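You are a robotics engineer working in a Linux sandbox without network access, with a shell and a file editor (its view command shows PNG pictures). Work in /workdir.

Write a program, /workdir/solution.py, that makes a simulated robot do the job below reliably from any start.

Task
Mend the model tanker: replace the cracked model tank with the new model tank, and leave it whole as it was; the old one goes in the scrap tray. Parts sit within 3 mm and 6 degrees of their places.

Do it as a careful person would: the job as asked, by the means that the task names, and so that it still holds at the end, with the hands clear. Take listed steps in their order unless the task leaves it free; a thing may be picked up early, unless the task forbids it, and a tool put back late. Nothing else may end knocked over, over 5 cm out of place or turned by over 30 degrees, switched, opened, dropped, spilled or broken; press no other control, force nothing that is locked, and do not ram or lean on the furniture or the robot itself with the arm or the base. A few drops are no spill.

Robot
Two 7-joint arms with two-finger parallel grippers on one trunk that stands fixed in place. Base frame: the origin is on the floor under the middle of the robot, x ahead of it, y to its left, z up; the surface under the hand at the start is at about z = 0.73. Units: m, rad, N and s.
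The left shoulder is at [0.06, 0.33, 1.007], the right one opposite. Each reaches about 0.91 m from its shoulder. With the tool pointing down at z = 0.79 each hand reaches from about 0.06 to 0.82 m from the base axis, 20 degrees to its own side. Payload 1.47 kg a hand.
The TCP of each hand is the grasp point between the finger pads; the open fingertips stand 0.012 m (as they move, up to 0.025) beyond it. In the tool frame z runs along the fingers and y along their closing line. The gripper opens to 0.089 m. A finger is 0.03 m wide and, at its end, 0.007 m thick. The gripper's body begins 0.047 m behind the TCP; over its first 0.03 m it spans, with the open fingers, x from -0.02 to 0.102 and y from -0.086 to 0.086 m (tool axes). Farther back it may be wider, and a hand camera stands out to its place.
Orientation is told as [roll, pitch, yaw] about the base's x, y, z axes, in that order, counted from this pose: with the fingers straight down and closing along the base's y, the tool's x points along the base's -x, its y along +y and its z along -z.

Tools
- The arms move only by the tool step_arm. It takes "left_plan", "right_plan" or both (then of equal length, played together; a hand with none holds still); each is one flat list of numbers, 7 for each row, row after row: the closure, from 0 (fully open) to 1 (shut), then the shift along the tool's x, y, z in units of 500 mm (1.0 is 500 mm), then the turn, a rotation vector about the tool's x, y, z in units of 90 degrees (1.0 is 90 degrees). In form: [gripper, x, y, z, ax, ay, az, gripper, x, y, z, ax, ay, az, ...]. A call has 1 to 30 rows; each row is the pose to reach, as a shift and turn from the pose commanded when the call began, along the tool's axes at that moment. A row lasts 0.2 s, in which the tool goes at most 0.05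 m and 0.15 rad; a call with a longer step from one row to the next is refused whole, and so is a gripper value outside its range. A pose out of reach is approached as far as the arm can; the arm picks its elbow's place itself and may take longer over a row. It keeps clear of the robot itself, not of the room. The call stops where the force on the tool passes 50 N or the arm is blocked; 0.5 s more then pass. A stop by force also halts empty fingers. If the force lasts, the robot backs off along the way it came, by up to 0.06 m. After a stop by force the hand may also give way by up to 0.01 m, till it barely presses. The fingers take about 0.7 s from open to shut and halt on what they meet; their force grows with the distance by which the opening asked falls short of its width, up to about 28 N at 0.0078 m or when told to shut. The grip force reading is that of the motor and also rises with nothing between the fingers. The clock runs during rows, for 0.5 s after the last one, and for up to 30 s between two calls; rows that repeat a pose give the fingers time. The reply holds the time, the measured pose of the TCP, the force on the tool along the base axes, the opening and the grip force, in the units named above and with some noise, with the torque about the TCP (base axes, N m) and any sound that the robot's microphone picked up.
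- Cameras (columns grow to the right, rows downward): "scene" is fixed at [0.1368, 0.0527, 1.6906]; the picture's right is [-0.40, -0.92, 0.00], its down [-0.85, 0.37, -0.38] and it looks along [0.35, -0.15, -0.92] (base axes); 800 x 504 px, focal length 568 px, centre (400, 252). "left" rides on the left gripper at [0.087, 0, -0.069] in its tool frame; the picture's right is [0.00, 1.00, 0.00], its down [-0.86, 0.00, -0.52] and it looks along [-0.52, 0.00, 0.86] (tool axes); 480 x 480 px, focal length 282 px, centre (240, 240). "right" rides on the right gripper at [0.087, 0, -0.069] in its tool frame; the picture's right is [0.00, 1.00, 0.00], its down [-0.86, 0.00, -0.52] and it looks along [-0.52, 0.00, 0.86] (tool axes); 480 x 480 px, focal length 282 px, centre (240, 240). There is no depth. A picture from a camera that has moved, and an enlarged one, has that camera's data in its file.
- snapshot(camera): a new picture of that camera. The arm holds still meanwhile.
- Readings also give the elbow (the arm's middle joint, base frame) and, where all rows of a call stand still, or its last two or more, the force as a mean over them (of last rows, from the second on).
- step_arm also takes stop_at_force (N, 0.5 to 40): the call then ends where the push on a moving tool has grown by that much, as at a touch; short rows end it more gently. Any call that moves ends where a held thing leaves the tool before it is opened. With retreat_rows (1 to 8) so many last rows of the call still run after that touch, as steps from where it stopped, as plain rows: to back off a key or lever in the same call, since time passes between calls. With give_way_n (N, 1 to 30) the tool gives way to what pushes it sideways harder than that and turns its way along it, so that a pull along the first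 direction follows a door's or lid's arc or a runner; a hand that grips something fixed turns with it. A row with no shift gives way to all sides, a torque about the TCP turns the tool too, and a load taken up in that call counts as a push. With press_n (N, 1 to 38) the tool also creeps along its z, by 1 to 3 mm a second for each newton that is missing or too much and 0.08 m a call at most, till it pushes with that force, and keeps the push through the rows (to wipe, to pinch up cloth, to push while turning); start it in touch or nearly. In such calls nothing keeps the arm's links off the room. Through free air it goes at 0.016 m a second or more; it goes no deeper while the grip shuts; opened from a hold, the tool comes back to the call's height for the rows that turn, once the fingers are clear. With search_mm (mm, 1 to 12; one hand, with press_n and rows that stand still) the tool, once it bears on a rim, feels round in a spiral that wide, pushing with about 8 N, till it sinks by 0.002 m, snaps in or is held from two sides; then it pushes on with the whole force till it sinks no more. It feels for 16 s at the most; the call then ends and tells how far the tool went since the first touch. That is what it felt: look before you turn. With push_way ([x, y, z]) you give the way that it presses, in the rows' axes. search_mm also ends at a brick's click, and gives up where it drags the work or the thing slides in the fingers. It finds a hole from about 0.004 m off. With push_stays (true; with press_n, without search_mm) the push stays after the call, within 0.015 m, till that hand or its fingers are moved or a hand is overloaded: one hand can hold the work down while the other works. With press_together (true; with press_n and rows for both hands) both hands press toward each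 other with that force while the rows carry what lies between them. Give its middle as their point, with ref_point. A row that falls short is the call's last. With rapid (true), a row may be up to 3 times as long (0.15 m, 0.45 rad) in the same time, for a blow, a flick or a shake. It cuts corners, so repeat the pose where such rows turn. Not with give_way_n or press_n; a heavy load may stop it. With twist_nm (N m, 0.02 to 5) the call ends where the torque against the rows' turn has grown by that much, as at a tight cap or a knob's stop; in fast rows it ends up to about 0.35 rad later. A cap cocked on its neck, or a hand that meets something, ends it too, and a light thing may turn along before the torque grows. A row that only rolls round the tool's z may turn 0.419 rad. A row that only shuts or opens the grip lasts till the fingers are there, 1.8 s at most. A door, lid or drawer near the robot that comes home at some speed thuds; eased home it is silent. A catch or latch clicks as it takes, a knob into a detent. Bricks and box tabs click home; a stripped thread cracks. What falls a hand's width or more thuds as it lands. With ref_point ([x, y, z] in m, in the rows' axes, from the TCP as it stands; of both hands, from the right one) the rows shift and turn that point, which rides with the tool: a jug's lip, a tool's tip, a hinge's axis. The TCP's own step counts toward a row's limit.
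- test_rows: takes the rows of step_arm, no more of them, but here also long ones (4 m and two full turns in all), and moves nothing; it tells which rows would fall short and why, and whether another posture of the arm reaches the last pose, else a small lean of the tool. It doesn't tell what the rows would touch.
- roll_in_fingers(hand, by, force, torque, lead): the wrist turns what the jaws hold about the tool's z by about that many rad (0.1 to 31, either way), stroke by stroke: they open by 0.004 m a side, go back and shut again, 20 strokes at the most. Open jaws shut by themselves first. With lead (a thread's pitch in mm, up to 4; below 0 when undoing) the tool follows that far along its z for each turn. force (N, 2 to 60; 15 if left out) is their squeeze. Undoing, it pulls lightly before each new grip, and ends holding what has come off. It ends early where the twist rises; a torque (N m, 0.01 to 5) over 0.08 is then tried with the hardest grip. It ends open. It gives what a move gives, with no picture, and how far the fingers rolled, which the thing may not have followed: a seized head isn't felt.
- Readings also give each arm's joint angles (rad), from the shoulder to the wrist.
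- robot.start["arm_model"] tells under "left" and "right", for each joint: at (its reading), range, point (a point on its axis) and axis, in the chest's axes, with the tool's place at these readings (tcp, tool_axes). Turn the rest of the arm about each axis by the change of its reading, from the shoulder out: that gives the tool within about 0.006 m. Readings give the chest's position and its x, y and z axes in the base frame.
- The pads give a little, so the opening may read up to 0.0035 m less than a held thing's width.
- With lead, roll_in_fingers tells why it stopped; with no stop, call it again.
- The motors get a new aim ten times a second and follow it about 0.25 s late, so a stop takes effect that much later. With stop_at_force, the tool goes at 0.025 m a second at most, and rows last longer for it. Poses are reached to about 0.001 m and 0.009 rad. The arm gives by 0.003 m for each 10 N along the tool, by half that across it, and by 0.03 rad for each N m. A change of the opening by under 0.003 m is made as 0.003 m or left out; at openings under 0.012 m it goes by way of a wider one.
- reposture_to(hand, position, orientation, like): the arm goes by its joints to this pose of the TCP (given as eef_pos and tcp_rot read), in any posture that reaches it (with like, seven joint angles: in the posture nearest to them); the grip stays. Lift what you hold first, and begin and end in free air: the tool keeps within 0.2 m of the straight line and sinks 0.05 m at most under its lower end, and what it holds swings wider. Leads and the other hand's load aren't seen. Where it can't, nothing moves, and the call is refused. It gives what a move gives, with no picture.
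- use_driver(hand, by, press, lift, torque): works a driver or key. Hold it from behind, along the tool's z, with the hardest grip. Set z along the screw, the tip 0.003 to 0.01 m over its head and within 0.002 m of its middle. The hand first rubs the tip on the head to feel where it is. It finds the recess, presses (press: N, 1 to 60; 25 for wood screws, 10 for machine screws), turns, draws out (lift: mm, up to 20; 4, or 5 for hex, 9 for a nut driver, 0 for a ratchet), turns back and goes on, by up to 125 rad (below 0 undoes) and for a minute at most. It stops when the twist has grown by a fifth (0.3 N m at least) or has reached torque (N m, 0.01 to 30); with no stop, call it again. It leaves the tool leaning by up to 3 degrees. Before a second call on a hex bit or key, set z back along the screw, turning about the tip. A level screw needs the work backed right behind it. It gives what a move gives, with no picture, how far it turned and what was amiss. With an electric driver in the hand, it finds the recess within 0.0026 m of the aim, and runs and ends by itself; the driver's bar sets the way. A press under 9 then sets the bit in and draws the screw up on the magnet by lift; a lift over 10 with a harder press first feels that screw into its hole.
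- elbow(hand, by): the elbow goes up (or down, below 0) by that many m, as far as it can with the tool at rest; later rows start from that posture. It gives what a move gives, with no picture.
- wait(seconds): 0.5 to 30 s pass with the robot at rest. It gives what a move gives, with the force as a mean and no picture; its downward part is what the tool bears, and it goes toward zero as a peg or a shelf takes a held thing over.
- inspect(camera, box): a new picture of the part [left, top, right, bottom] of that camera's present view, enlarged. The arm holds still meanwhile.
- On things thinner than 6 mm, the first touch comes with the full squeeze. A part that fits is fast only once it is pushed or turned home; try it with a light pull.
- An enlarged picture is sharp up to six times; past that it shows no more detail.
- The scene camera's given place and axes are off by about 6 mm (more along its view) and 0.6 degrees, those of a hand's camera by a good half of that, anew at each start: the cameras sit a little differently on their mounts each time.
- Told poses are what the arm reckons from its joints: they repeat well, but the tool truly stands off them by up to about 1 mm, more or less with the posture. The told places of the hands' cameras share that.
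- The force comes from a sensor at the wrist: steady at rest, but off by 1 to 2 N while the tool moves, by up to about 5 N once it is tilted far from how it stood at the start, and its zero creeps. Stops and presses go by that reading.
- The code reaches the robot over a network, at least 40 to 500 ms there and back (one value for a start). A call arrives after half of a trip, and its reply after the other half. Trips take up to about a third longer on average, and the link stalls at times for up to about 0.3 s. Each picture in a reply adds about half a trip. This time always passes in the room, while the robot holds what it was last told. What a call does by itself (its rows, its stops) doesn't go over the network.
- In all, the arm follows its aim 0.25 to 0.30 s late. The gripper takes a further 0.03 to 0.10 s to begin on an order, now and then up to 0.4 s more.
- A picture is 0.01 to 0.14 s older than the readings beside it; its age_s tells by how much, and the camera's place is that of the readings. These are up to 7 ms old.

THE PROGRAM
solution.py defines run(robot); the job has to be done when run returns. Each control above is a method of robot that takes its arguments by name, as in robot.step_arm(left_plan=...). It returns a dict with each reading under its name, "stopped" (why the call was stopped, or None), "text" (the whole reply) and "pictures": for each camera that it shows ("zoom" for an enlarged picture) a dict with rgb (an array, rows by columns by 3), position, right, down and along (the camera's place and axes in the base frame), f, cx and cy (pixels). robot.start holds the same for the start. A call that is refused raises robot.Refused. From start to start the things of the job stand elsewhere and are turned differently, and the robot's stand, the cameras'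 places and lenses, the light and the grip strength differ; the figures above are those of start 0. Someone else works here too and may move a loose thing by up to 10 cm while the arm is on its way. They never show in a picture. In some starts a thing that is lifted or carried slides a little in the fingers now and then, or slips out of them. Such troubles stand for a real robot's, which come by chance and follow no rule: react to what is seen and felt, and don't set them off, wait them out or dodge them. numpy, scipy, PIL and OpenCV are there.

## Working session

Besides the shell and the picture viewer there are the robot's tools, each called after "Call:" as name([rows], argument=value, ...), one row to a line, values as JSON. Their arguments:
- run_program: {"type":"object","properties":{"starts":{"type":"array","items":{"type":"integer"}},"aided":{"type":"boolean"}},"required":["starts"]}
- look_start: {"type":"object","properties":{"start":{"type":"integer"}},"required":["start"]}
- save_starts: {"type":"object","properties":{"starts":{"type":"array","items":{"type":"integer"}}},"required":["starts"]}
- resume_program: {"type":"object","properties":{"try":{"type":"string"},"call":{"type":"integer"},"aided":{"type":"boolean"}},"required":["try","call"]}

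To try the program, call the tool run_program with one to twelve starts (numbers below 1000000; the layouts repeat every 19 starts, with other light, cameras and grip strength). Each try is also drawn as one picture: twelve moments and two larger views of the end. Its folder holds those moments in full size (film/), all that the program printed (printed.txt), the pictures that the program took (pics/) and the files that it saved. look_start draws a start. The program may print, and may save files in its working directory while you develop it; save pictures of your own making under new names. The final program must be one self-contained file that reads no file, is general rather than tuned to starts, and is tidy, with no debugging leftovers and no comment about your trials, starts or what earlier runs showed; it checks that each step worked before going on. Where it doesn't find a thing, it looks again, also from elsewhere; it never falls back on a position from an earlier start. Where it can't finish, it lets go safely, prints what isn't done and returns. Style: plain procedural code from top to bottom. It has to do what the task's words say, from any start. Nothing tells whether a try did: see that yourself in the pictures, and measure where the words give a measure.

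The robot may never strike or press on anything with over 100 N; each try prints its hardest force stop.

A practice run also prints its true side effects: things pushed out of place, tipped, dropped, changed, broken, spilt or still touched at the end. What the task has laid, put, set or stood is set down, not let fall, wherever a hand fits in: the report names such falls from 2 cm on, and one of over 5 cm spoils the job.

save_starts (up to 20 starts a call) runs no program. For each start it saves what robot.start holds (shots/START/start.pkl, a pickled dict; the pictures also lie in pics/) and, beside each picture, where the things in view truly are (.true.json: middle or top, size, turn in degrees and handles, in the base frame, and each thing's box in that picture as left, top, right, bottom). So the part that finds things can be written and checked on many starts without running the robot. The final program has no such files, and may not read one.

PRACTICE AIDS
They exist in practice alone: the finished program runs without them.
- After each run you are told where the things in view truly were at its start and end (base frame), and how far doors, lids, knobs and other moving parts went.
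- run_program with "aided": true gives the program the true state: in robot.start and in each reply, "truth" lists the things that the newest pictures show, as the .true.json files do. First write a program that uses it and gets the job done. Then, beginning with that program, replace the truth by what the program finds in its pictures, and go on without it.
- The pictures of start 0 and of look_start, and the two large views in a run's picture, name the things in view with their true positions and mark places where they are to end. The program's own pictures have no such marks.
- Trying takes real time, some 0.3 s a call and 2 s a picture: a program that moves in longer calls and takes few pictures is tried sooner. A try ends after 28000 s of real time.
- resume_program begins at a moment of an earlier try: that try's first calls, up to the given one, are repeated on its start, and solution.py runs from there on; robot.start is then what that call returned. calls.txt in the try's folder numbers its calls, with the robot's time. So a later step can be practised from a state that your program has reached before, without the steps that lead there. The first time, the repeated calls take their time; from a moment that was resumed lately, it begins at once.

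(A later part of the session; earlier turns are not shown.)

```bash
cd /workdir; cat src/c_find.py src/d_arms.py
```

```text
# ---------------------------------------------------------------------------
# Finding things by their colours
# ---------------------------------------------------------------------------

# Ranges of hue (degrees), saturation and lightness, counted from the board's own colour.
COLOURS = {'red': ((-30, 7), (0.36, 9), (-9, 9)),
           'pink': ((4, 38), (0.4, 0.95), (-9, 9)),
           'wood': ((12, 48), (0.25, 0.7), (-1, 0.4)),
           'yellow': ((46, 88), (0.35, 9), (-9, 9)),
           'blue': ((-130, -65), (0.25, 9), (-9, 9)),
           'silver': ((-95, 5), (0.07, 0.3), (-0.3, 9)),
           'tin': ((-100, 0), (0.07, 0.3), (-1, 9)),
           'board': ((-999, 999), (-1, 0.07), (-0.8, 0.4))}
LOOKALIKES = {'red': ['red'], 'pink': ['wood'], 'yellow': [], 'silver': ['silver', 'tin', 'deck', 'shade', 'white']}
CELL = 4.0
GROUND = np.stack(np.meshgrid(np.arange(200, 1000, CELL), np.arange(-650, 650, CELL), indexing='ij'), axis=-1)


def camera_of(view):
    return view.tool @ view.arm.mount


def pixels_of(view, points):
    return project(view, apply(inv(camera_of(view)), points))


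def uncovered(view, bodies, colours=None):
    """0 where the picture shows one of these shapes at its pose (in one of these colours), else 1."""
    mask = np.ones(view.rgb.shape[:2], np.float32)
    solids = [(apply(pose, part.points), part.colour) for shape, pose in bodies for part in shape]
    for points, colour in sorted(solids, key=lambda placed: placed[0][:, 2].max()):
        corners = apply(inv(camera_of(view)), points)
        if corners[:, 2].min() > 1:
            hull = cv2.convexHull(np.rint(project(view, corners)).astype(np.int32))
            cv2.fillConvexPoly(mask, hull, float(colours is not None and colour not in colours))
    return cv2.erode(mask, np.ones((5, 5), np.uint8))


def sort_colours(view, level):
    """Gives the view a map for each colour. The board's tint is followed from picture to picture."""
    logs = np.log(cv2.GaussianBlur(view.rgb, (0, 0), 1.0) + 6)
    tints = np.dstack([logs[..., 0] - logs[..., 1], logs[..., 1] - logs[..., 2], logs.mean(2)])
    middle = GROUND[50:150:2, 90:-90:2]
    pixels = pixels_of(view, np.dstack([middle, np.full(middle.shape[:2], level)]))
    seen = sample(tints, pixels)[sample(uncovered(view, view.own), pixels) > 0.99]
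    if view.arm.tint is None:
        view.arm.tint = np.median(seen, axis=0)
    for _ in range(4):
        alike = seen[norm(seen[:, :2] - view.arm.tint[:2], axis=1) < 0.045]
        if len(alike) > 100:
            view.arm.tint = np.median(alike, axis=0)
    red, yellow, light = np.moveaxis(tints - view.arm.tint, 2, 0)
    saturation = np.hypot(red, yellow)
    measures = np.degrees(np.arctan2(yellow, red)), saturation, light
    view.colours = {}
    for name, ranges in COLOURS.items():
        shares = [np.clip(np.minimum(value - low, high - value) / blur + 0.5, 0, 1)
                  for value, (low, high), blur in zip(measures, ranges, (8, 0.25 * saturation + 0.01, 0.15))]
        view.colours[name] = np.prod(shares, axis=0).astype(np.float32)


def ground_map(views, masks, colour, ground, height):
    """How much of a colour the pictures show at these places, all taken to lie at one height."""
    total, count = 0, 1e-6
    for view, mask in zip(views, masks):
        pixels = pixels_of(view, np.dstack([ground, np.full(ground.shape[:2], height)]))
        blur = 1.5 * view.f / max(camera_of(view)[2, 3] - height, 100)
        total = total + sample(cv2.GaussianBlur(view.colours[colour] * mask, (0, 0), blur), pixels)
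        count = count + sample(mask, pixels)
    return total / np.maximum(count, 1)


def top_view(shape):
    """A grid of points over an upright shape, dropped onto it, and the colour met by each."""
    corners = corners_of(shape)
    axes = [np.arange(low - 10, high + 10, 2.3) for low, high in zip(corners.min(0)[:2], corners.max(0))]
    points = np.array(list(itertools.product(*axes, [200.0])))
    drops = np.array([ray_lengths(part, points, np.array([[0, 0, -1.0]])) for part in shape])
    met = np.isfinite(drops.min(0))
    points[met, 2] -= drops.min(0)[met]
    return points, np.where(met, np.array([part.colour for part in shape])[drops.argmin(0)], '')


def colour_marks(shape):
    """For each telling colour of a shape: points that show it from above, and points around them that don't."""
    points, colours = top_view(shape)
    marks = {}
    for colour in sorted(set(colours) & set(COLOURS)):
        inside = points[colours == colour]
        gap, nearest = cKDTree(inside[:, :2]).query(points[:, :2])
        around = np.c_[points[:, :2], inside[nearest, 2]][(gap > 4) & (gap < 10)]
        marks[colour] = [np.random.default_rng(0).permutation(group)[:60] for group in (inside, around)]
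    return marks


def scan(marks, views, masks, level, ground, count):
    """The likeliest upright poses, on this part of the ground, of the thing with these marks."""
    edge = 45
    rows, columns = ground.shape[:2]
    maps, best, best_yaw = {}, np.full((rows, columns), -1.0), np.zeros((rows, columns))
    for yaw in np.radians(np.arange(0, 360, 5)):
        score = np.zeros((rows, columns), np.float32)
        for colour, groups in marks.items():
            for points, sign in zip(groups, (1, -1)):
                for x, y, z in np.rint(apply(frame(turn=(0, 0, yaw)), points) / (CELL, CELL, 8)).astype(int):
                    if (colour, z) not in maps:
                        maps[colour, z] = np.pad(ground_map(views, masks, colour, ground, level + 8 * z), edge)
                    score += maps[colour, z][edge + x:edge + x + rows, edge + y:edge + y + columns] * (sign / len(points))
        best_yaw[score > best] = yaw
        best = np.maximum(best, score)
    poses, top = [], best.max()
    while len(poses) < count and best.max() > max(0.6 * top, 0.05):
        cell = np.unravel_index(best.argmax(), best.shape)
        poses.append(frame((*ground[cell], level), (0, 0, best_yaw[cell])))
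        best[norm(ground - ground[cell], axis=2) < 14] = -1
    return poses


def skin_of(shape):
    """Points spread over a shape's faces, and for each of DIRECTIONS how much each of them shows
    from there; that counts negative on faces that don't have the main colour."""
    corners = corners_of(shape)
    points = np.random.default_rng(0).uniform(corners.min(0) - 1, corners.max(0) + 1, (25000, 3))
    heights = np.array([points @ DIRECTIONS.T - part.extent for part in shape])
    nearest = heights.max(2).argmin(0)
    heights = heights[nearest, np.arange(len(points))]
    chosen = np.flatnonzero((heights.max(1) > 0) & (heights.max(1) < 0.6))[:720]
    points, normals = points[chosen], DIRECTIONS[heights[chosen].argmax(1)]
    signs = np.array([1 if part.colour == shape[0].colour else -1 for part in shape])[nearest[chosen]]
    unhidden = [np.all([np.isinf(ray_lengths(part, points, way[None])) for part in shape], axis=0) for way in DIRECTIONS]
    return points - normals, np.maximum(DIRECTIONS @ normals.T, 0) * unhidden * signs


def signs_of(colour, view, others, area):
    """A map of what speaks for a part of this colour in an area of the ground, and what against it."""
    eye, pixels = camera_of(view), np.indices(view.rgb.shape[1::-1]).T
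    rays = np.dstack([(pixels - view.centre) / view.f, np.ones(pixels.shape[:2])]) @ eye[:3, :3].T
    within = area[cells_of(eye[:3, 3] + rays * (TABLE - eye[2, 3]) / np.minimum(rays[..., 2:], -0.01))]
    shown = view.colours[colour] * (0.2 + 0.8 * uncovered(view, others, LOOKALIKES[colour]))
    return (shown - 0.15 - 0.4 * view.colours['board']) * uncovered(view, view.own) * within


def tumble_search(shape, views, images, ground, heights):
    """Poses of a part that may lie any way up on this ground, the likeliest first.

    Random poses are nudged about and thinned out by the signs that the images show on their faces,
    and by whether they rest on what stands there, at these heights.
    """
    random, (surface, showing) = np.random.default_rng(0), skin_of(shape)

    def signs_at(points, blur):
        return [sample(cv2.GaussianBlur(image, (0, 0), blur), pixels_of(view, points)) for view, image in zip(views, images)]

    def merit(poses, blur):
        points = apply_each(poses, surface[::blur ** 2])
        gaps = (points[..., 2] - heights[cells_of(points)]).min(1)
        total = -abs(gaps - np.clip(gaps, -4, 18)) / 50
        for view, signs in zip(views, signs_at(points, blur)):
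            sight = (camera_of(view)[:3, 3] - points[:, :1]) @ poses[:, :3, :3]
            total += np.mean(signs * showing[(sight[:, 0] @ DIRECTIONS.T).argmax(1), ::blur ** 2], axis=1)
        return total

    def nudged(poses, size):
        steps, pivots = np.tile(np.eye(4), (len(poses), 1, 1)), random.choice(surface, len(poses))
        amounts = random.standard_t(2, (len(poses), 6)) * (random.random((len(poses), 6)) < 0.35) * size
        steps[:, :3, :3] = Rotation.from_rotvec(0.04 * amounts[:, 3:]).as_matrix()
        steps[:, :3, 3] = pivots - apply_each(steps, pivots[:, None])[:, 0] + amounts[:, :3]
        return poses @ steps

    count = 30000
    places = np.c_[random.choice(ground, 10 ** 6), np.full(10 ** 6, TABLE + 70)] + random.uniform(-1, 1, (10 ** 6, 3)) * (2, 2, 70)
    odds = np.maximum(sum(signs_at(places.reshape(1000, -1, 3), 1)).ravel().astype(float), 1e-3) ** 3
    yaws = Rotation.from_rotvec(random.uniform(-np.pi, np.pi, (count, 1)) * (0, 0, 1))
    leans = Rotation.from_rotvec(random.normal(0, 0.4, (count, 3)) * random.integers(0, 2, (count, 1)))
    poses = np.tile(np.eye(4), (count, 1, 1))
    poses[:, :3, :3] = (leans * yaws * Rotation.create_group('O')[random.integers(0, 24, count)]).as_matrix()
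    poses[:, :3, 3] = (random.choice(places, count, p=odds / odds.sum())
                       - apply_each(poses, random.choice(surface, (count, 1)))[:, 0])
    for count, rounds, size in ((2000, 25, 3), (500, 50, 2), (80, 80, 1)):
        merits = merit(poses, size)
        best = np.argsort(-merits)[:count]
        poses, merits = poses[best], merits[best]
        for _ in range(rounds):
            trials = nudged(poses, size)
            gains = merit(trials, size) - merits
            poses[gains > 0], merits = trials[gains > 0], merits + np.maximum(gains, 0)
    log('   merits', np.sort(merits)[::-1][:40:4])  #DEV
    return poses[np.argsort(-merits)]


def likeness(shape, pose, cameras):
    """The share of a shape that shows its proper colours, less half the share of its surroundings that does."""
    totals, counts = np.zeros(2), np.zeros(2)
    for view, eye, others in cameras:
        corners = project(view, apply(inv(eye) @ pose, corners_of(shape)))
        low, high = np.clip([corners.min(0) - 12, corners.max(0) + 12], 0, view.rgb.shape[0] - 1)
        pixels = np.random.default_rng(0).uniform(low, high, (900, 2))
        rays = np.c_[(pixels - view.centre) / view.f, np.ones(len(pixels))]
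        depths = [ray_lengths(part, back[:3, 3], rays @ back[:3, :3].T)
                  for parts, back in [(s, inv(p) @ eye) for s, p in [(shape, pose)] + others] for part in parts]
        first = np.where(np.isfinite(np.min(depths, axis=0)), np.argmin(depths, axis=0), -1)
        area = np.prod(high - low) / len(pixels)
        for colour in {part.colour for part in shape} & set(COLOURS):
            shown = sample(view.colours[colour], pixels[None])[0]
            inside = np.isin(first, [index for index, part in enumerate(shape) if part.colour == colour])
            totals += area * np.array([shown[inside].sum(), shown[first < 0].sum()])
            counts += area * np.array([inside.sum(), (first < 0).sum()])
    inside, around = totals / np.maximum(counts, 150)
    return inside - around / 2


# ---------------------------------------------------------------------------
# Arms and cameras. Here and below, a step that fails raises RuntimeError.
# ---------------------------------------------------------------------------

FULLY_OPEN = 89.0
REACH = 636
ROW_UNITS = np.array([500, 500, 500, np.pi / 2, np.pi / 2, np.pi / 2])


def tool_pose(reply, name):
    turn = Rotation.from_euler('xyz', reply[name + '_tcp_rot']).as_rotvec()
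    return frame(np.multiply(reply[name + '_eef_pos'], 1000), turn) @ POINT_DOWN


def camera_pose(picture):
    axes = np.c_[picture['right'], picture['down'], picture['along']]
    return frame(np.multiply(picture['position'], 1000), Rotation.from_matrix(axes).as_rotvec())


def new_arm(start, name, heard):
    """pose is the tool's measured pose and aim the commanded one; told_mount and mount are the
    camera's told and true places on the tool; twist is the angle of the upper arm about itself."""
    pose = tool_pose(start, name)
    mount = inv(pose) @ camera_pose(start['pictures'][name])
    shoulder = np.add(start['chest position'], start['arm_model'][name]['point'][0]) * 1000
    return Record(name=name, side=np.sign(shoulder[1]), shoulder=shoulder, on=None, pose=pose, aim=pose,
                  opening=start[name + '_opening'] * 1000, asked=FULLY_OPEN, holds=None, grasp=None, heard=heard,
                  force=np.zeros(3), told_mount=mount, mount=None, looks=1, tint=None, resting=False,
                  twist=0, outmost=np.inf)


def wrist_of(pose):
    return pose[..., :3, 3] - 247 * pose[..., :3, 2]


def stretch(arm, pose):
    """The distance from shoulder to wrist joint with the tool at this pose; the arm is straight at 649."""
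    way, axis = wrist_of(pose) - arm.shoulder, pose[..., :3, 2]
    return np.hypot(norm(np.cross(way, axis), axis=-1) - 76, (way * axis).sum(-1))


def bearing(arm, pose):
    """The direction of the wrist from the shoulder."""
    way = wrist_of(pose) - arm.shoulder
    return np.arctan2(way[..., 1], way[..., 0])


def wrist_turn(arm, pose):
    """The angle of the last joint: 0 with the camera on the far side, and never to pass through pi."""
    return wrap(np.arctan2(-pose[..., 0, 1], pose[..., 1, 1]) + np.pi - bearing(arm, pose))


def hand_pose(position, camera_side, lean=0.0):
    """Fingers down, the camera toward the bearing camera_side, and leaning so that it looks more steeply."""
    return frame(position, (0, 0, camera_side + np.pi)) @ frame(turn=(0, lean, 0)) @ POINT_DOWN


def drawn_in(arm, pose, limit=REACH):
    """The pose, shifted toward the shoulder if it needs more stretch than this."""
    while stretch(arm, pose) > limit:
        pose = frame(np.r_[arm.shoulder[:2] - pose[:2, 3], 0] / 400) @ pose
    return pose


def withdrawn(pose, by):
    """The tool drawn up as steeply as it can be without a finger nearing what lies between them."""
    up = np.array([0, 0, 1]) - pose[2, 1] * pose[:3, 1]
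    return frame(by * up / norm(up)) @ pose


def poses_between(arm, start, end, pace):
    """The rows of a way that is as straight as the reach allows, turning the way round that the wrist allows."""
    swing = wrist_turn(arm, end) + bearing(arm, end) - wrist_turn(arm, start) - bearing(arm, start)
    lean = change(frame(turn=(0, 0, swing)) @ start, end)[3:]
    shift = end[:3, 3] - start[:3, 3]
    count = int(max(norm(shift) / pace, (abs(swing) + norm(lean)) / min(0.13, 0.02 * pace))) + 1
    limit = max(REACH, stretch(arm, start), stretch(arm, end)) + 0.5
    poses = []
    for share in np.arange(1, count + 1) / count:
        pose = frame(turn=(0, 0, swing * share)) @ start @ frame(turn=lean * share)
        pose[:3, 3] = start[:3, 3] + shift * share
        poses.append(drawn_in(arm, pose, limit))
    return poses


def has_reached(arm, target, slack):
    """Whether the tool is at the target, but for some slack and for what the arm gives under its load."""
    slack += 1.3 * norm(arm.force)
    return agree(arm.pose, target, slack, slack / 90)


def listen(arm, reply):
    """Notes the sounds of the straps' catches: a snap as one takes, a pop as one lets go."""
    for line in reply['text'].splitlines():
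        if line.startswith('heard'):
            arm.heard += re.findall('snap|pop', line)


def take_readings(arm, reply):
    arm.pose = tool_pose(reply, arm.name)
    arm.force = np.array(reply[arm.name + '_wrist_force'])
    arm.opening = reply[arm.name + '_opening'] * 1000
    arm.twist = reply[arm.name + '_joint angles'][2]
    listen(arm, reply)
    trace(arm, reply)  #DEV
    if reply['stopped'] or not has_reached(arm, arm.aim, 4):
        arm.aim = arm.pose


def play(robot, arm, poses, **options):
    """Runs the rows. Tells whether they ended at a touch that was asked for."""
    arm.resting = False
    for first in range(0, len(poses), 24):
        batch = poses[first:first + 24]
        closure = np.clip(1 - arm.asked / FULLY_OPEN, 0, 1)
        rows = [np.r_[closure, change(arm.aim, pose) / ROW_UNITS] for pose in batch]
        reply = robot.step_arm(**{arm.name + '_plan': np.concatenate(rows).tolist()}, **options)
        arm.aim = batch[-1]
        take_readings(arm, reply)
        if arm.holds and (arm.opening < max(arm.grasp.width - 5, 0.5) or 'left the' in (reply['stopped'] or '')):
            lost, arm.holds = arm.holds, None
            lost.pose, lost.on, lost.found = arm.pose @ lost.pose, None, False
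            raise RuntimeError(f'the {lost.name} slipped out of the fingers')
        if reply['stopped']:
            if options and 'as was asked' in reply['stopped']:
                return True
            raise RuntimeError(reply['stopped'])
        if not has_reached(arm, batch[-1], 8):
            raise RuntimeError(f'the {arm.name} hand fell short of its aim')
    return False


def move(robot, arm, *targets, pace=40, **options):
    """Goes in straight lines through the targets, by at most pace in a row."""
    poses = []
    for start, end in zip((arm.aim,) + targets, targets):
        poses += poses_between(arm, start, end, pace)
    return play(robot, arm, poses, **options)


def set_opening(robot, arm, opening):
    arm.asked = min(opening, FULLY_OPEN)
    play(robot, arm, [arm.aim])


def go_by_joints(robot, arm, pose):
    """Goes to a posture with the elbow straight above the arm, and so clear of the walls."""
    like = [-arm.side * bearing(arm, pose), 0, 0, 1.74, 0, 1.42, arm.side * wrist_turn(arm, pose)]
    reply = robot.reposture_to(hand=arm.name, position=(pose[:3, 3] / 1000).tolist(), like=np.array(like).tolist(),
                               orientation=Rotation.from_matrix((pose @ POINT_DOWN)[:3, :3]).as_euler('xyz').tolist())
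    arm.aim = pose
    take_readings(arm, reply)


def picture_view(arm, picture):
    """own: the shapes and poses of the gripper and of what it holds."""
    tool = camera_pose(picture) @ inv(arm.told_mount)
    held = [(arm.holds.shape, tool @ arm.holds.pose)] if arm.holds else []
    return Record(rgb=picture['rgb'].astype(np.float32), f=picture['f'], arm=arm, tool=tool,
                  centre=np.array([picture['cx'], picture['cy']]) - 0.5,
                  own=[(gripper_shape(arm.opening), tool)] + held)


def snapshot(robot, arm):
    """A picture of the hand's camera. The place told with it is finer than the tool's own reading."""
    reply = robot.snapshot(camera=arm.name)
    if 'heard' in reply['text']: log('SNAPSHOT', reply['text'])  #DEV
    picture = reply['pictures'][arm.name]
    arm.looks += 1
    told = inv(arm.pose) @ camera_pose(picture)
    arm.told_mount = moved(arm.told_mount, change(arm.told_mount, told) / arm.looks)
    view = picture_view(arm, picture)
    arm.aim = moved(arm.aim, change(arm.aim, view.tool) / 2)
    keep(view)  #DEV
    return view


def calibrate(robot, arm):
    """Finds how the camera truly sits on the gripper, from the outlines of the open fingers."""
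    views = [snapshot(robot, arm)]
    for part in ([0, 245, 200, 445], [280, 245, 480, 445]):
        views.append(picture_view(arm, robot.inspect(camera=arm.name, box=part)['pictures']['zoom']))
    fingers = [solid(apply(inv(arm.told_mount), part.points), part.colour, part.traced)
               for part in gripper_shape(arm.opening)]
    offset, support = np.eye(4), 0
    for spread, chosen in (((4, 4, 7), views[:1]), ((2, 2, 3), views[:1]), ((2, 2, 2), views[1:])):
        offset, support = fit(fingers, offset, spread + (0.006,) * 3, [(view, np.eye(4), []) for view in chosen])
    log('calibrate', arm.name, deg(change(np.eye(4), inv(offset))), round(support, 2))  #DEV
    if support < 0.5:
        raise RuntimeError(f'the {arm.name} camera does not show the fingers clearly')
    arm.mount = arm.told_mount @ inv(offset)
```

```bash
cd /workdir; cat src/e_things.py src/f_plan.py
```

```text
# ---------------------------------------------------------------------------
# The things of the job
# ---------------------------------------------------------------------------

TABLE, BOARD = 730.0, 9.0
BOARD_SIZE = np.array([320, 760])
QUARTER = np.pi / 2
ACROSS = {'x': (0, 0, QUARTER), 'y': (0, 0, 0), 'z': (QUARTER, 0, 0)}
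ALL_ROUND = np.arange(-16, 16) * np.pi / 16


def grasps_of(shape, core, pinches):
    """The ways of holding a part, as tool poses in its own frame.

    A pinch is a point, the axis that the fingers close along, the width there, the tool's tilts about
    that axis and a cost. The fingertips stay inside the box core, and so off what the part lies on.
    Only a proper grasp, from above and across the full width, will do for putting the part in its place.
    """
    grasps, (low, high) = [], np.transpose(core)
    for (point, axis, width, tilts, cost), end in itertools.product(pinches, EITHER_END):
        tips = np.array([(x, 0, tip_depth(width)) for x in (-16.5, 16.5)])
        for tilt in tilts:
            tool = frame(point, ACROSS[axis]) @ end @ frame(turn=(0, tilt, 0)) @ POINT_DOWN @ frame((0, 0, 11 - tips[0, 2]))
            corners = apply(tool, tips)
            tool[:3, 3] += ((tool[:3, 2] < -0.6) * np.maximum(low - corners.min(0), 0)
                            - (tool[:3, 2] > 0.6) * np.maximum(corners.max(0) - high, 0))
            if apply(inv(tool), corners_of(shape))[:, 2].min() > -42:
                grasps += [Record(tool=tool @ frame((0, 0, -back)), point=np.array(point), width=width, cost=cost + extra,
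                                  opening=width + room, proper=axis == 'y' and abs(tilt) < 0.6)
                           for room, back, extra in ((18, 0, 0), (8, 0, 5), (8, 4, 10))]
    return grasps


def tank_details(colour):
    """Of a part: stances are the turns in which it may be stood on the board; peg is the corner
    that enters its seat first, at the slant (roll, pitch)."""
    shape = tank_shape(colour)
    pinches = ([((x, 0, 30), 'y', 54.1, ALL_ROUND, abs(x) / 6) for x in (0, -30, 30)]
               + [((x, 0, 24.5), 'z', 48.9, ALL_ROUND, 8) for x in (-30, 30)])
    return dict(shape=shape, grasps=grasps_of(shape, ((-58, 58), (-25, 25), (19.5, 47)), pinches),
                stances=[(0, 0, 0), (0, QUARTER, 0), (0, -QUARTER, 0)], peg=(50.1, 15), slant=(0.1, 0.05))


def strap_details():
    shape = strap_shape()
    pinches = ([((0, 0, z), 'y', 62.3, ALL_ROUND, cost) for z, cost in ((40, 0), (20, 6))]
               + [((0, y, 45), 'x', 13.8, ALL_ROUND, 8) for y in (-22, 22)]
               + [((0, y, 22), 'y', 3.7, (-QUARTER, QUARTER), 8) for y in (-29.3, 29.3)])
    return dict(shape=shape, grasps=grasps_of(shape, ((-5.4, 5.4), (-29, 29), (20, 57)), pinches),
                stances=[(0, 0, 0), (0, QUARTER, 0), (0, -QUARTER, 0)], peg=(6.9, 0), slant=(0, 0.2))


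def ladder_details():
    """One that lies on its side is tipped, so that it sinks flat. It is alike either way up."""
    shape = ladder_shape()
    pinches = ([((x, 0, 5), 'y', 28, ALL_ROUND, abs(x) / 3) for x in (0, -45, 45)]
               + [((0, y, 4.9), 'z', 9.8, ALL_ROUND, 8) for y in (-12.5, 12.5)])
    return dict(shape=shape, grasps=grasps_of(shape, ((-64, 64), (-12, 12), (2, 7.8)), pinches),
                stances=[(0, 0, 0), (1, 0, 0), (-1, 0, 0)], peg=(0, 0), slant=(0, 0),
                twins=EITHER_END + [end @ frame((0, 0, 9.8), (np.pi, 0, 0)) for end in EITHER_END])


def new_thing(name, shape, on=None, pose=None, twins=EITHER_END, **details):
    """pose is counted from what the thing is on: the chassis, the tray, an arm or, if None, the floor.
    twins are the turns that leave it looking the same."""
    corners = corners_of(shape)
    return Record(name=name, shape=shape, on=on, pose=pose, found=on is not None, placed=False, fallen=False,
                  twins=twins, marks=colour_marks(shape), bulk=lattice(*zip(corners.min(0), corners.max(0))), **details)


def new_job(robot):
    """The parts are listed in the order in which they go home; seat is a part's pose there."""
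    chassis = new_thing('chassis', chassis_shape(), twins=[np.eye(4)])
    tray = new_thing('scrap tray', tray_shape())
    old = new_thing('cracked tank', on=chassis, pose=frame((0, 0, 45)), home=tray, seat=frame((0, 0, 4)),
                    **tank_details('pink'))
    new = new_thing('new tank', home=chassis, seat=old.pose, **tank_details('red'))
    *straps, ladder = [new_thing(name, on=chassis, pose=frame(seat), home=chassis, seat=frame(seat), **details)
                       for name, seat, details in (('front strap', (-36, 0, 45), strap_details()),
                                                   ('rear strap', (36, 0, 45), strap_details()),
                                                   ('ladder', (0, 0, 98), ladder_details()))]
    parts, heard = [old, new, *straps, ladder], []
    return Record(robot=robot, arms=[new_arm(robot.start, name, heard) for name in ('left', 'right')], heard=heard,
                  chassis=chassis, tray=tray, tanks=[old, new], straps=straps, ladder=ladder, parts=parts,
                  things=[chassis, tray] + parts, level=TABLE + BOARD, board=None, on_board=None, free=None,
                  surveys=0, failures=[])


def where(thing):
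    return thing.pose if thing.on is None else where(thing.on) @ thing.pose


def put_on(thing, carrier, pose):
    thing.on, thing.pose = carrier, pose if carrier is None else inv(where(carrier)) @ pose


def homes(part):
    """The poses in which a part is at home: as it was, and end for end."""
    return [where(part.home) @ part.seat @ end for end in EITHER_END]


def is_home(part, shift, turn):
    return any(agree(home, where(part), shift, turn) for home in homes(part))


def held(job, thing):
    return any(arm.holds is thing for arm in job.arms)


def other_arm(job, arm):
    return next(other for other in job.arms if other is not arm)


def bodies(job, but=None):
    """Shapes and poses of all that stands in a known place, but for one thing and what is on it."""
    return [(thing.shape, where(thing)) for thing in job.things
            if thing.found and (thing.on is None or thing.on is not but and thing.on.pose is not None)
            and thing is not but and not held(job, thing)]


# ---------------------------------------------------------------------------
# Knowing where the things are
# ---------------------------------------------------------------------------

def cells_of(points):
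    cells = np.rint((points[..., :2] - GROUND[0, 0]) / CELL).astype(int)
    return tuple(np.moveaxis(np.clip(cells, 0, np.array(GROUND.shape[:2]) - 1), -1, 0))


def ground_near(points, margin):
    (top, bottom), (left, right) = cells_of(np.array([points.min(0) - margin, points.max(0) + margin]))
    return GROUND[top:bottom + 1, left:right + 1]


def grounded(job, thing, pose):
    """The pose let down, or raised, onto the board."""
    return raised(pose, job.level - apply(pose, corners_of(thing.shape))[:, 2].min())


def expectation(job, thing):
    """The thing's believed pose, laid flat on the board if it nearly is so, and how far that may be off."""
    pose = where(thing) if thing.on else grounded(job, thing, squared(thing.pose))
    if not agree(pose, where(thing), 4.5, 0.06):
        return where(thing), (2, 2, 2, 0.02, 0.02, 0.02)
    up = abs(pose[2, :3])
    return pose, np.r_[3 - 1.8 * up, 0.003 + 0.017 * up]


def judge(job, thing, guess, spread, views):
    """How well the thing, with what is on it, fits the pictures near this guess, from 0 to 1, and its pose there."""
    shape = thing.shape + [solid(apply(part.pose, piece.points), piece.colour, piece.traced and part is not job.ladder)
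                           for part in job.parts if part.on is thing and part.found for piece in part.shape]
    cameras = [(view, camera_of(view), view.own + bodies(job, thing)) for view in views]
    pose, support = fit(shape, guess, spread, cameras)
    like = likeness(shape, pose, cameras)
    log('   judge', thing.name, '%.2f %.2f' % (support, like), 'at', short(pose), 'moved', deg(change(guess, pose)))  #DEV
    return support * np.sqrt(max(like, 0)), pose


def likeliest_twin(thing, pose):
    """Of the poses that look the same, the one that is most upright and least turned from the believed one."""
    heading = np.zeros(3) if thing.pose is None else where(thing)[:3, 0]
    return max((pose @ twin for twin in thing.twins), key=lambda twin: 10 * twin[2, 2] + twin[:3, 0] @ heading)


def upright_guesses(job, thing, views, anywhere=False):
    """Poses on the board at which the pictures show the thing's colours, and how far each may be off."""
    ground = ground_near(GROUND[job.board], 0) if anywhere else ground_near(where(thing)[None, :2, 3], 230)
    masks = [uncovered(view, view.own + bodies(job, thing)) for view in views]
    for pose in scan(thing.marks, views, masks, job.level, ground, 4):
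        if job.board[cells_of(pose[:3, 3])]:
            yield likeliest_twin(thing, pose), (5, 4, 1.5, 0.003, 0.003, 0.04)


def tumbled_guesses(job, part, views):
    """The same for a part that may lie any way up on or beside the board, or lean in its seat."""
    area = (abs(job.on_board + (50, 0)) < BOARD_SIZE / 2 + (80, 110)).all(2)
    images = [signs_of(part.shape[0].colour, view, bodies(job, part), area) for view in views]
    heights = cv2.erode(relief(job, part), np.ones((5, 5), np.uint8))
    poses = []
    for pose in tumble_search(part.shape, views, images, GROUND[area], heights):
        if len(poses) < 8 and not any(agree(pose @ twin, other, 6, 0.2) for other in poses for twin in part.twins):
            poses.append(pose)
    poses += [homes(part)[0] @ frame(turn=(0, lean, 0)) for lean in (0, -0.35, 0.35)]
    return [(likeliest_twin(part, pose), (2, 2, 2, 0.06, 0.06, 0.06)) for pose in poses]


def locate(job, thing, views, guesses):
    """Measures the thing where it is believed to be, or else at one of the guesses. Tells whether it is seen."""
    best, pose, carrier = 0, None, thing.on
    if thing.pose is not None:
        best, pose = judge(job, thing, *expectation(job, thing), views)
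    if best < 0.65:
        for guess, spread in guesses:
            score, found_at = judge(job, thing, guess, spread, views)
            if score > max(best + 0.03 * (carrier is not None), 0.36):
                best, pose, carrier = score, found_at, None
    for rungs in (-1, 1) if thing is job.ladder and best > 0 else ():
        score, found_at = judge(job, thing, pose @ frame((RUNG * rungs, 0, 0)), (1, 1, 1, 0.02, 0.02, 0.02), views)
        if score > best + 0.02:
            best, pose = score, found_at
    log('locate', thing.name, '%.2f' % best, short(pose), versus(thing, pose))  #DEV
    if best < 0.28:
        return False
    put_on(thing, carrier, pose)
    thing.found, thing.placed = True, thing.placed and carrier is not None
    if thing is job.chassis:
        job.level += (pose[2, 3] - job.level) / 4
    return True


def measure_hold(view):
    """Measures how the held part sits in the fingers; it may have slid."""
    part = view.arm.holds
    cameras = [(view, camera_of(view), view.own[:1])]
    believed, across = view.tool @ part.pose, abs(part.pose[1, :3]).round()
    first, second = np.eye(3)[across == 0]
    spread = np.r_[1.1 - 0.9 * across, 0.003 + 0.027 * across]
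    fits = [fit(part.shape, believed @ frame(a * first + b * second), spread, cameras)
            for a in range(-8, 9, 4) for b in range(-12, 13, 3)]
    pose, support = max(fits, key=lambda fitted: fitted[1] - norm(change(believed, fitted[0])) / 200)
    log('hold', part.name, [round(float(support), 2)], deg(change(part.pose, inv(view.tool) @ pose)))  #DEV
    part.pose = inv(view.tool) @ pose
    view.own[1] = (part.shape, pose)


def look(job, arm):
    view = snapshot(job.robot, arm)
    sort_colours(view, job.level)
    if arm.holds:
        measure_hold(view)
    return view


def map_board(job, views):
    """Notes which cells of the ground belong to the board, and on which of them nothing stands."""
    masks = [uncovered(view, view.own + bodies(job)) for view in views]
    job.free = ground_map(views, masks, 'board', GROUND, job.level) > 0.5
    options = []
    for yaw in np.radians(np.arange(-20, 21)):
        axes = frame(turn=(0, 0, yaw))[:2, :2]
        pattern = (abs((GROUND - GROUND.mean((0, 1))) @ axes) < BOARD_SIZE / 2).all(2).astype(np.float32)
        shares = cv2.filter2D(job.free.astype(np.float32), -1, pattern / pattern.sum(), borderType=cv2.BORDER_CONSTANT)
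        options.append((shares.max(), GROUND.reshape(-1, 2)[shares.argmax()], axes))
    share, middle, axes = max(options, key=lambda option: option[0])
    log('board %.2f' % share, middle, np.degrees(np.arcsin(axes[1, 0])).round())  #DEV
    if share < 0.3:
        raise RuntimeError('the board is not to be seen')
    job.on_board = (GROUND - middle) @ axes
    job.board = (abs(job.on_board) < BOARD_SIZE / 2).all(2)
    job.free &= job.board
    for arm in job.arms:
        arm.outmost = arm.side * middle[1] + BOARD_SIZE[1] / 2 + 40


# ---------------------------------------------------------------------------
# Choosing the hand, the grasp and the place
# ---------------------------------------------------------------------------

HOVER = 60
STEEP = -0.55
REST = {'left': hand_pose((330, 400, 1057), 0), 'right': hand_pose((500, -310, 1060), -0.8)}


def relief(job, but=None):
    """The height of what stands on each cell of the ground.

    The leaflet and other things stand behind the board, and there may be walls beyond its ends.
    """
    heights = np.full(GROUND.shape[:2], job.level, np.float32)
    if job.board is not None:
        beyond = abs(job.on_board) - BOARD_SIZE / 2
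        heights[beyond.max(2) > 8] -= BOARD
        behind = job.on_board[..., 0] - BOARD_SIZE[0] / 2
        heights += np.clip(np.maximum(behind - 35, beyond[..., 1] - 100) * 3, 0, 260)
    for shape, pose in bodies(job, but):
        for part in shape:
            corners = apply(pose, part.points)
            hull = cv2.convexHull(np.c_[cells_of(corners)[::-1]].astype(np.int32))
            heights = np.maximum(heights, cv2.fillConvexPoly(np.full_like(heights, TABLE - 20), hull, corners[:, 2].max()))
    return heights


def clearance(tools, points, heights):
    points = apply_each(tools, points)
    return (points[..., 2] - heights[cells_of(points)]).min(-1)


def efforts(arm, tools, points, heights):
    """How awkward it is for the arm to work at each of these poses, with the other one at rest; inf if it can't."""
    reach = stretch(arm, raised(tools, HOVER))
    hand, wrist = arm.side * tools[:, 1, 3], arm.side * wrist_of(tools)[:, 1]
    inmost = 200 + min(arm.side * pose[1, 3] for pose in REST.values())
    able = ((reach > 300) & (reach < REACH) & (np.minimum(hand, wrist) > inmost) & (wrist < arm.outmost)
            & (abs(wrist_turn(arm, tools)) < 2.6) & (tools[:, 2, 2] < STEEP))
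    able[able] = clearance(tools[able], points[able] if points.ndim == 3 else points, heights) > 0.5
    return np.where(able, (np.maximum(abs(reach - 480) - 110, 0) / 30) ** 2 + (1 - tools[:, 2, 2] ** 2) * 12, np.inf)


def fingertips_on(point, tool):
    """The tool, turned as it is, with the lowest edge of its shut fingertips on this point."""
    tip = apply(tool, np.array([-14.5 * np.clip(tool[2, 0] / 0.06, -1, 1), 0, tip_depth(0)]))
    return frame(point - tip) @ tool


def hold_down_pose(job, helper, strap, pulling, heights):
    """The cost and the pose of the helper's bearing on the cab, the tank or the rear locker,
    near a strap but clear of the other hand, which is pulling at this pose."""
    chassis, points = where(job.chassis), gripper_points(0)
    other_hand = cKDTree(apply(pulling, gripper_points(70)))
    outward = np.sign(chassis[1, 0] * helper.side)
    tools, costs = [], []
    for x, z in ((-88, 97.2), (-36, 94), (36, 94), (78, 85.4)):
        apart = (x - strap.seat[0, 3]) * outward
        for turn, lean in itertools.product((-0.6, -0.3, 0, 0.3, 0.6), (0.4, 0.6)) if apart > 0 else ():
            turned = hand_pose((0, 0, 0), np.arctan2(*chassis[1::-1, 0] * outward) + turn, -lean)
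            tools.append(fingertips_on(apply(chassis, np.array([x, 0, z])), turned))
            gap = min(other_hand.query(apply(raised(tools[-1], up), points))[0].min() for up in (0, 30))
            costs.append(abs(turn) + 150 / gap + apart / 6 if gap > 15 else np.inf)
    costs += efforts(helper, raised(np.array(tools), 9), points, heights)
    return costs.min(), tools[costs.argmin()]


def finger_zone(part, margin):
    half = part.bulk[:, 1].max() + margin
    return lattice((-17, 17), (-half, half), (0, 0), CELL)


def room_in(free):
    """For each cell of the ground, how far it is to one that isn't free."""
    return cv2.distanceTransform(free.astype(np.uint8), cv2.DIST_L2, 3) * CELL


def plan_drag(job, part):
    """The arm, the pose of its fingertips on top of a part, and the shift that gets the part most room."""
    heights = relief(job, part)
    room = room_in(job.board & (heights < job.level + 1))
    skin = apply(where(part), skin_of(part.shape)[0])
    shift = max(disc(40, 0), key=lambda way: np.mean([np.sqrt(room[cells_of(skin + way * share)]) for share in (0.3, 0.6, 1)]))
    top = skin[skin[:, 2] > skin[:, 2].max() - 2]
    point = top[norm(top - skin.mean(0), axis=1).argmin()] + (0, 0, 1)
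    tools = np.array([fingertips_on(point, hand_pose((0, 0, 0), turn, lean)) for turn in ALL_ROUND for lean in (0, -0.3, -0.6)])
    costs = np.array([sum(efforts(arm, frame(shift * share) @ tools, gripper_points(0), heights) for share in (0, 1))
                      for arm in job.arms])
    if part.on is not None or costs.min() == np.inf:
        raise RuntimeError(f'no hand can get at the {part.name}')
    row, column = np.unravel_index(costs.argmin(), costs.shape)
    return job.arms[row], tools[column], shift


def free_spots(job, part):
    """Poses in which a part could stand on the board, in order of their cost: for not being
    upright, for the lack of room around them and for the way there."""
    free = job.free & (relief(job, part) < job.level + 1)
    for other in job.parts:
        if other is not part and other.found and other.on is None:
            free[cells_of(apply(other.pose, finger_zone(other, 35)))] = False
    room = room_in(free)
    places = GROUND[::6, ::6][room[::6, ::6] > 24]
    ways = norm(places - where(part)[:2, 3], axis=1)
    heading = np.arctan2(*where(job.chassis)[1::-1, 0])
    spots = []
    for stance, yaw in itertools.product(part.stances, heading + np.arange(8) * np.pi / 4):
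        pose = grounded(job, part, frame(turn=(0, 0, yaw)) @ frame(turn=stance))
        footprint = apply(pose, np.vstack([part.bulk, finger_zone(part, 12)]))[:, :2]
        least = room[cells_of(places[:, None] + footprint)].min(1)
        spots += [(20 * any(stance) + 40 / min(gap, 50) + way / 300, frame((*place, 0)) @ pose)
                  for place, gap, way in zip(places, least, ways) if gap >= 8]
    return sorted(spots, key=lambda spot: spot[0])


def plan(job, part, go_home):
    """The arm, the grasp and the goal of a part's next move, and what the goal lies on; None if no hand can do it.

    A part that is to go home goes by way of the board if no single grasp takes it there.
    Costs are kept in tables with a row for each arm and a column for each grasp.
    """
    heights, here = relief(job, part), where(part)
    tools, proper, plain = (np.array([getattr(grasp, name) for grasp in part.grasps]) for name in ('tool', 'proper', 'cost'))
    points = np.array([gripper_points(grasp.opening) for grasp in part.grasps])

    def costs_at(pose, so_far):
        costs = np.broadcast_to(so_far, (2, len(tools))).astype(float)
        for arm, row in zip(job.arms, costs):
            left = np.isfinite(row)
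            row[left] += efforts(arm, pose @ tools[left], points[left], heights)
        for failure in job.failures:
            near = norm((pose @ tools - failure)[:, :3] * (1, 1, 1, 0.03), axis=(1, 2)) < 1
            costs[:, near] += 8
        return costs

    if held(job, part):
        taking = np.where([[arm.holds is part and arm.grasp is grasp for grasp in part.grasps] for arm in job.arms], 0, np.inf)
    else:
        taking = costs_at(here, plain + [[0.4 * arm.resting] for arm in job.arms])
    if part in job.straps and not held(job, part) and is_home(part, 8, 0.2):
        taking[:, ~proper | (plain > 0)] = np.inf
        for row, column in np.argwhere(np.isfinite(taking)):
            bracing = hold_down_pose(job, job.arms[1 - row], part, here @ tools[column], heights)[0]
            taking[row, column] += min(bracing / 10, 30)
    homing = [costs_at(goal, np.where(proper, extra, np.inf))
              for goal, extra in zip(homes(part), (0, 0 if part in job.tanks else 8))]
    options = [(taking + costs, goal, part.home) for costs, goal in zip(homing, homes(part)) if go_home]
    best = min([costs.min() for costs, _, _ in options], default=np.inf)
    if best > (1000 if held(job, part) else 12):
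        can_stand = (tools[:, 2, 2] < STEEP) & (apply_each(tools, points)[..., 2].min(1) > 0.5)
        onward = plain + np.minimum(np.min(homing, axis=0), np.where(can_stand, 30, np.inf))
        for extra, spot in free_spots(job, part):
            if taking.min() + extra + 5 >= best:
                break
            costs = costs_at(spot, taking + extra + 5)
            if costs.min() < best:
                options.append((costs + min(costs_at(spot, onward).min(), 100), spot, None))
                best = min(best, options[-1][0].min())
    if best == np.inf:
        return None
    costs, goal, carrier = min(options, key=lambda option: option[0].min())
    row, column = np.unravel_index(costs.argmin(), costs.shape)
    log_plan(job, part, best, job.arms[row], part.grasps[column], goal, carrier)  #DEV
    return job.arms[row], part.grasps[column], goal, carrier
```

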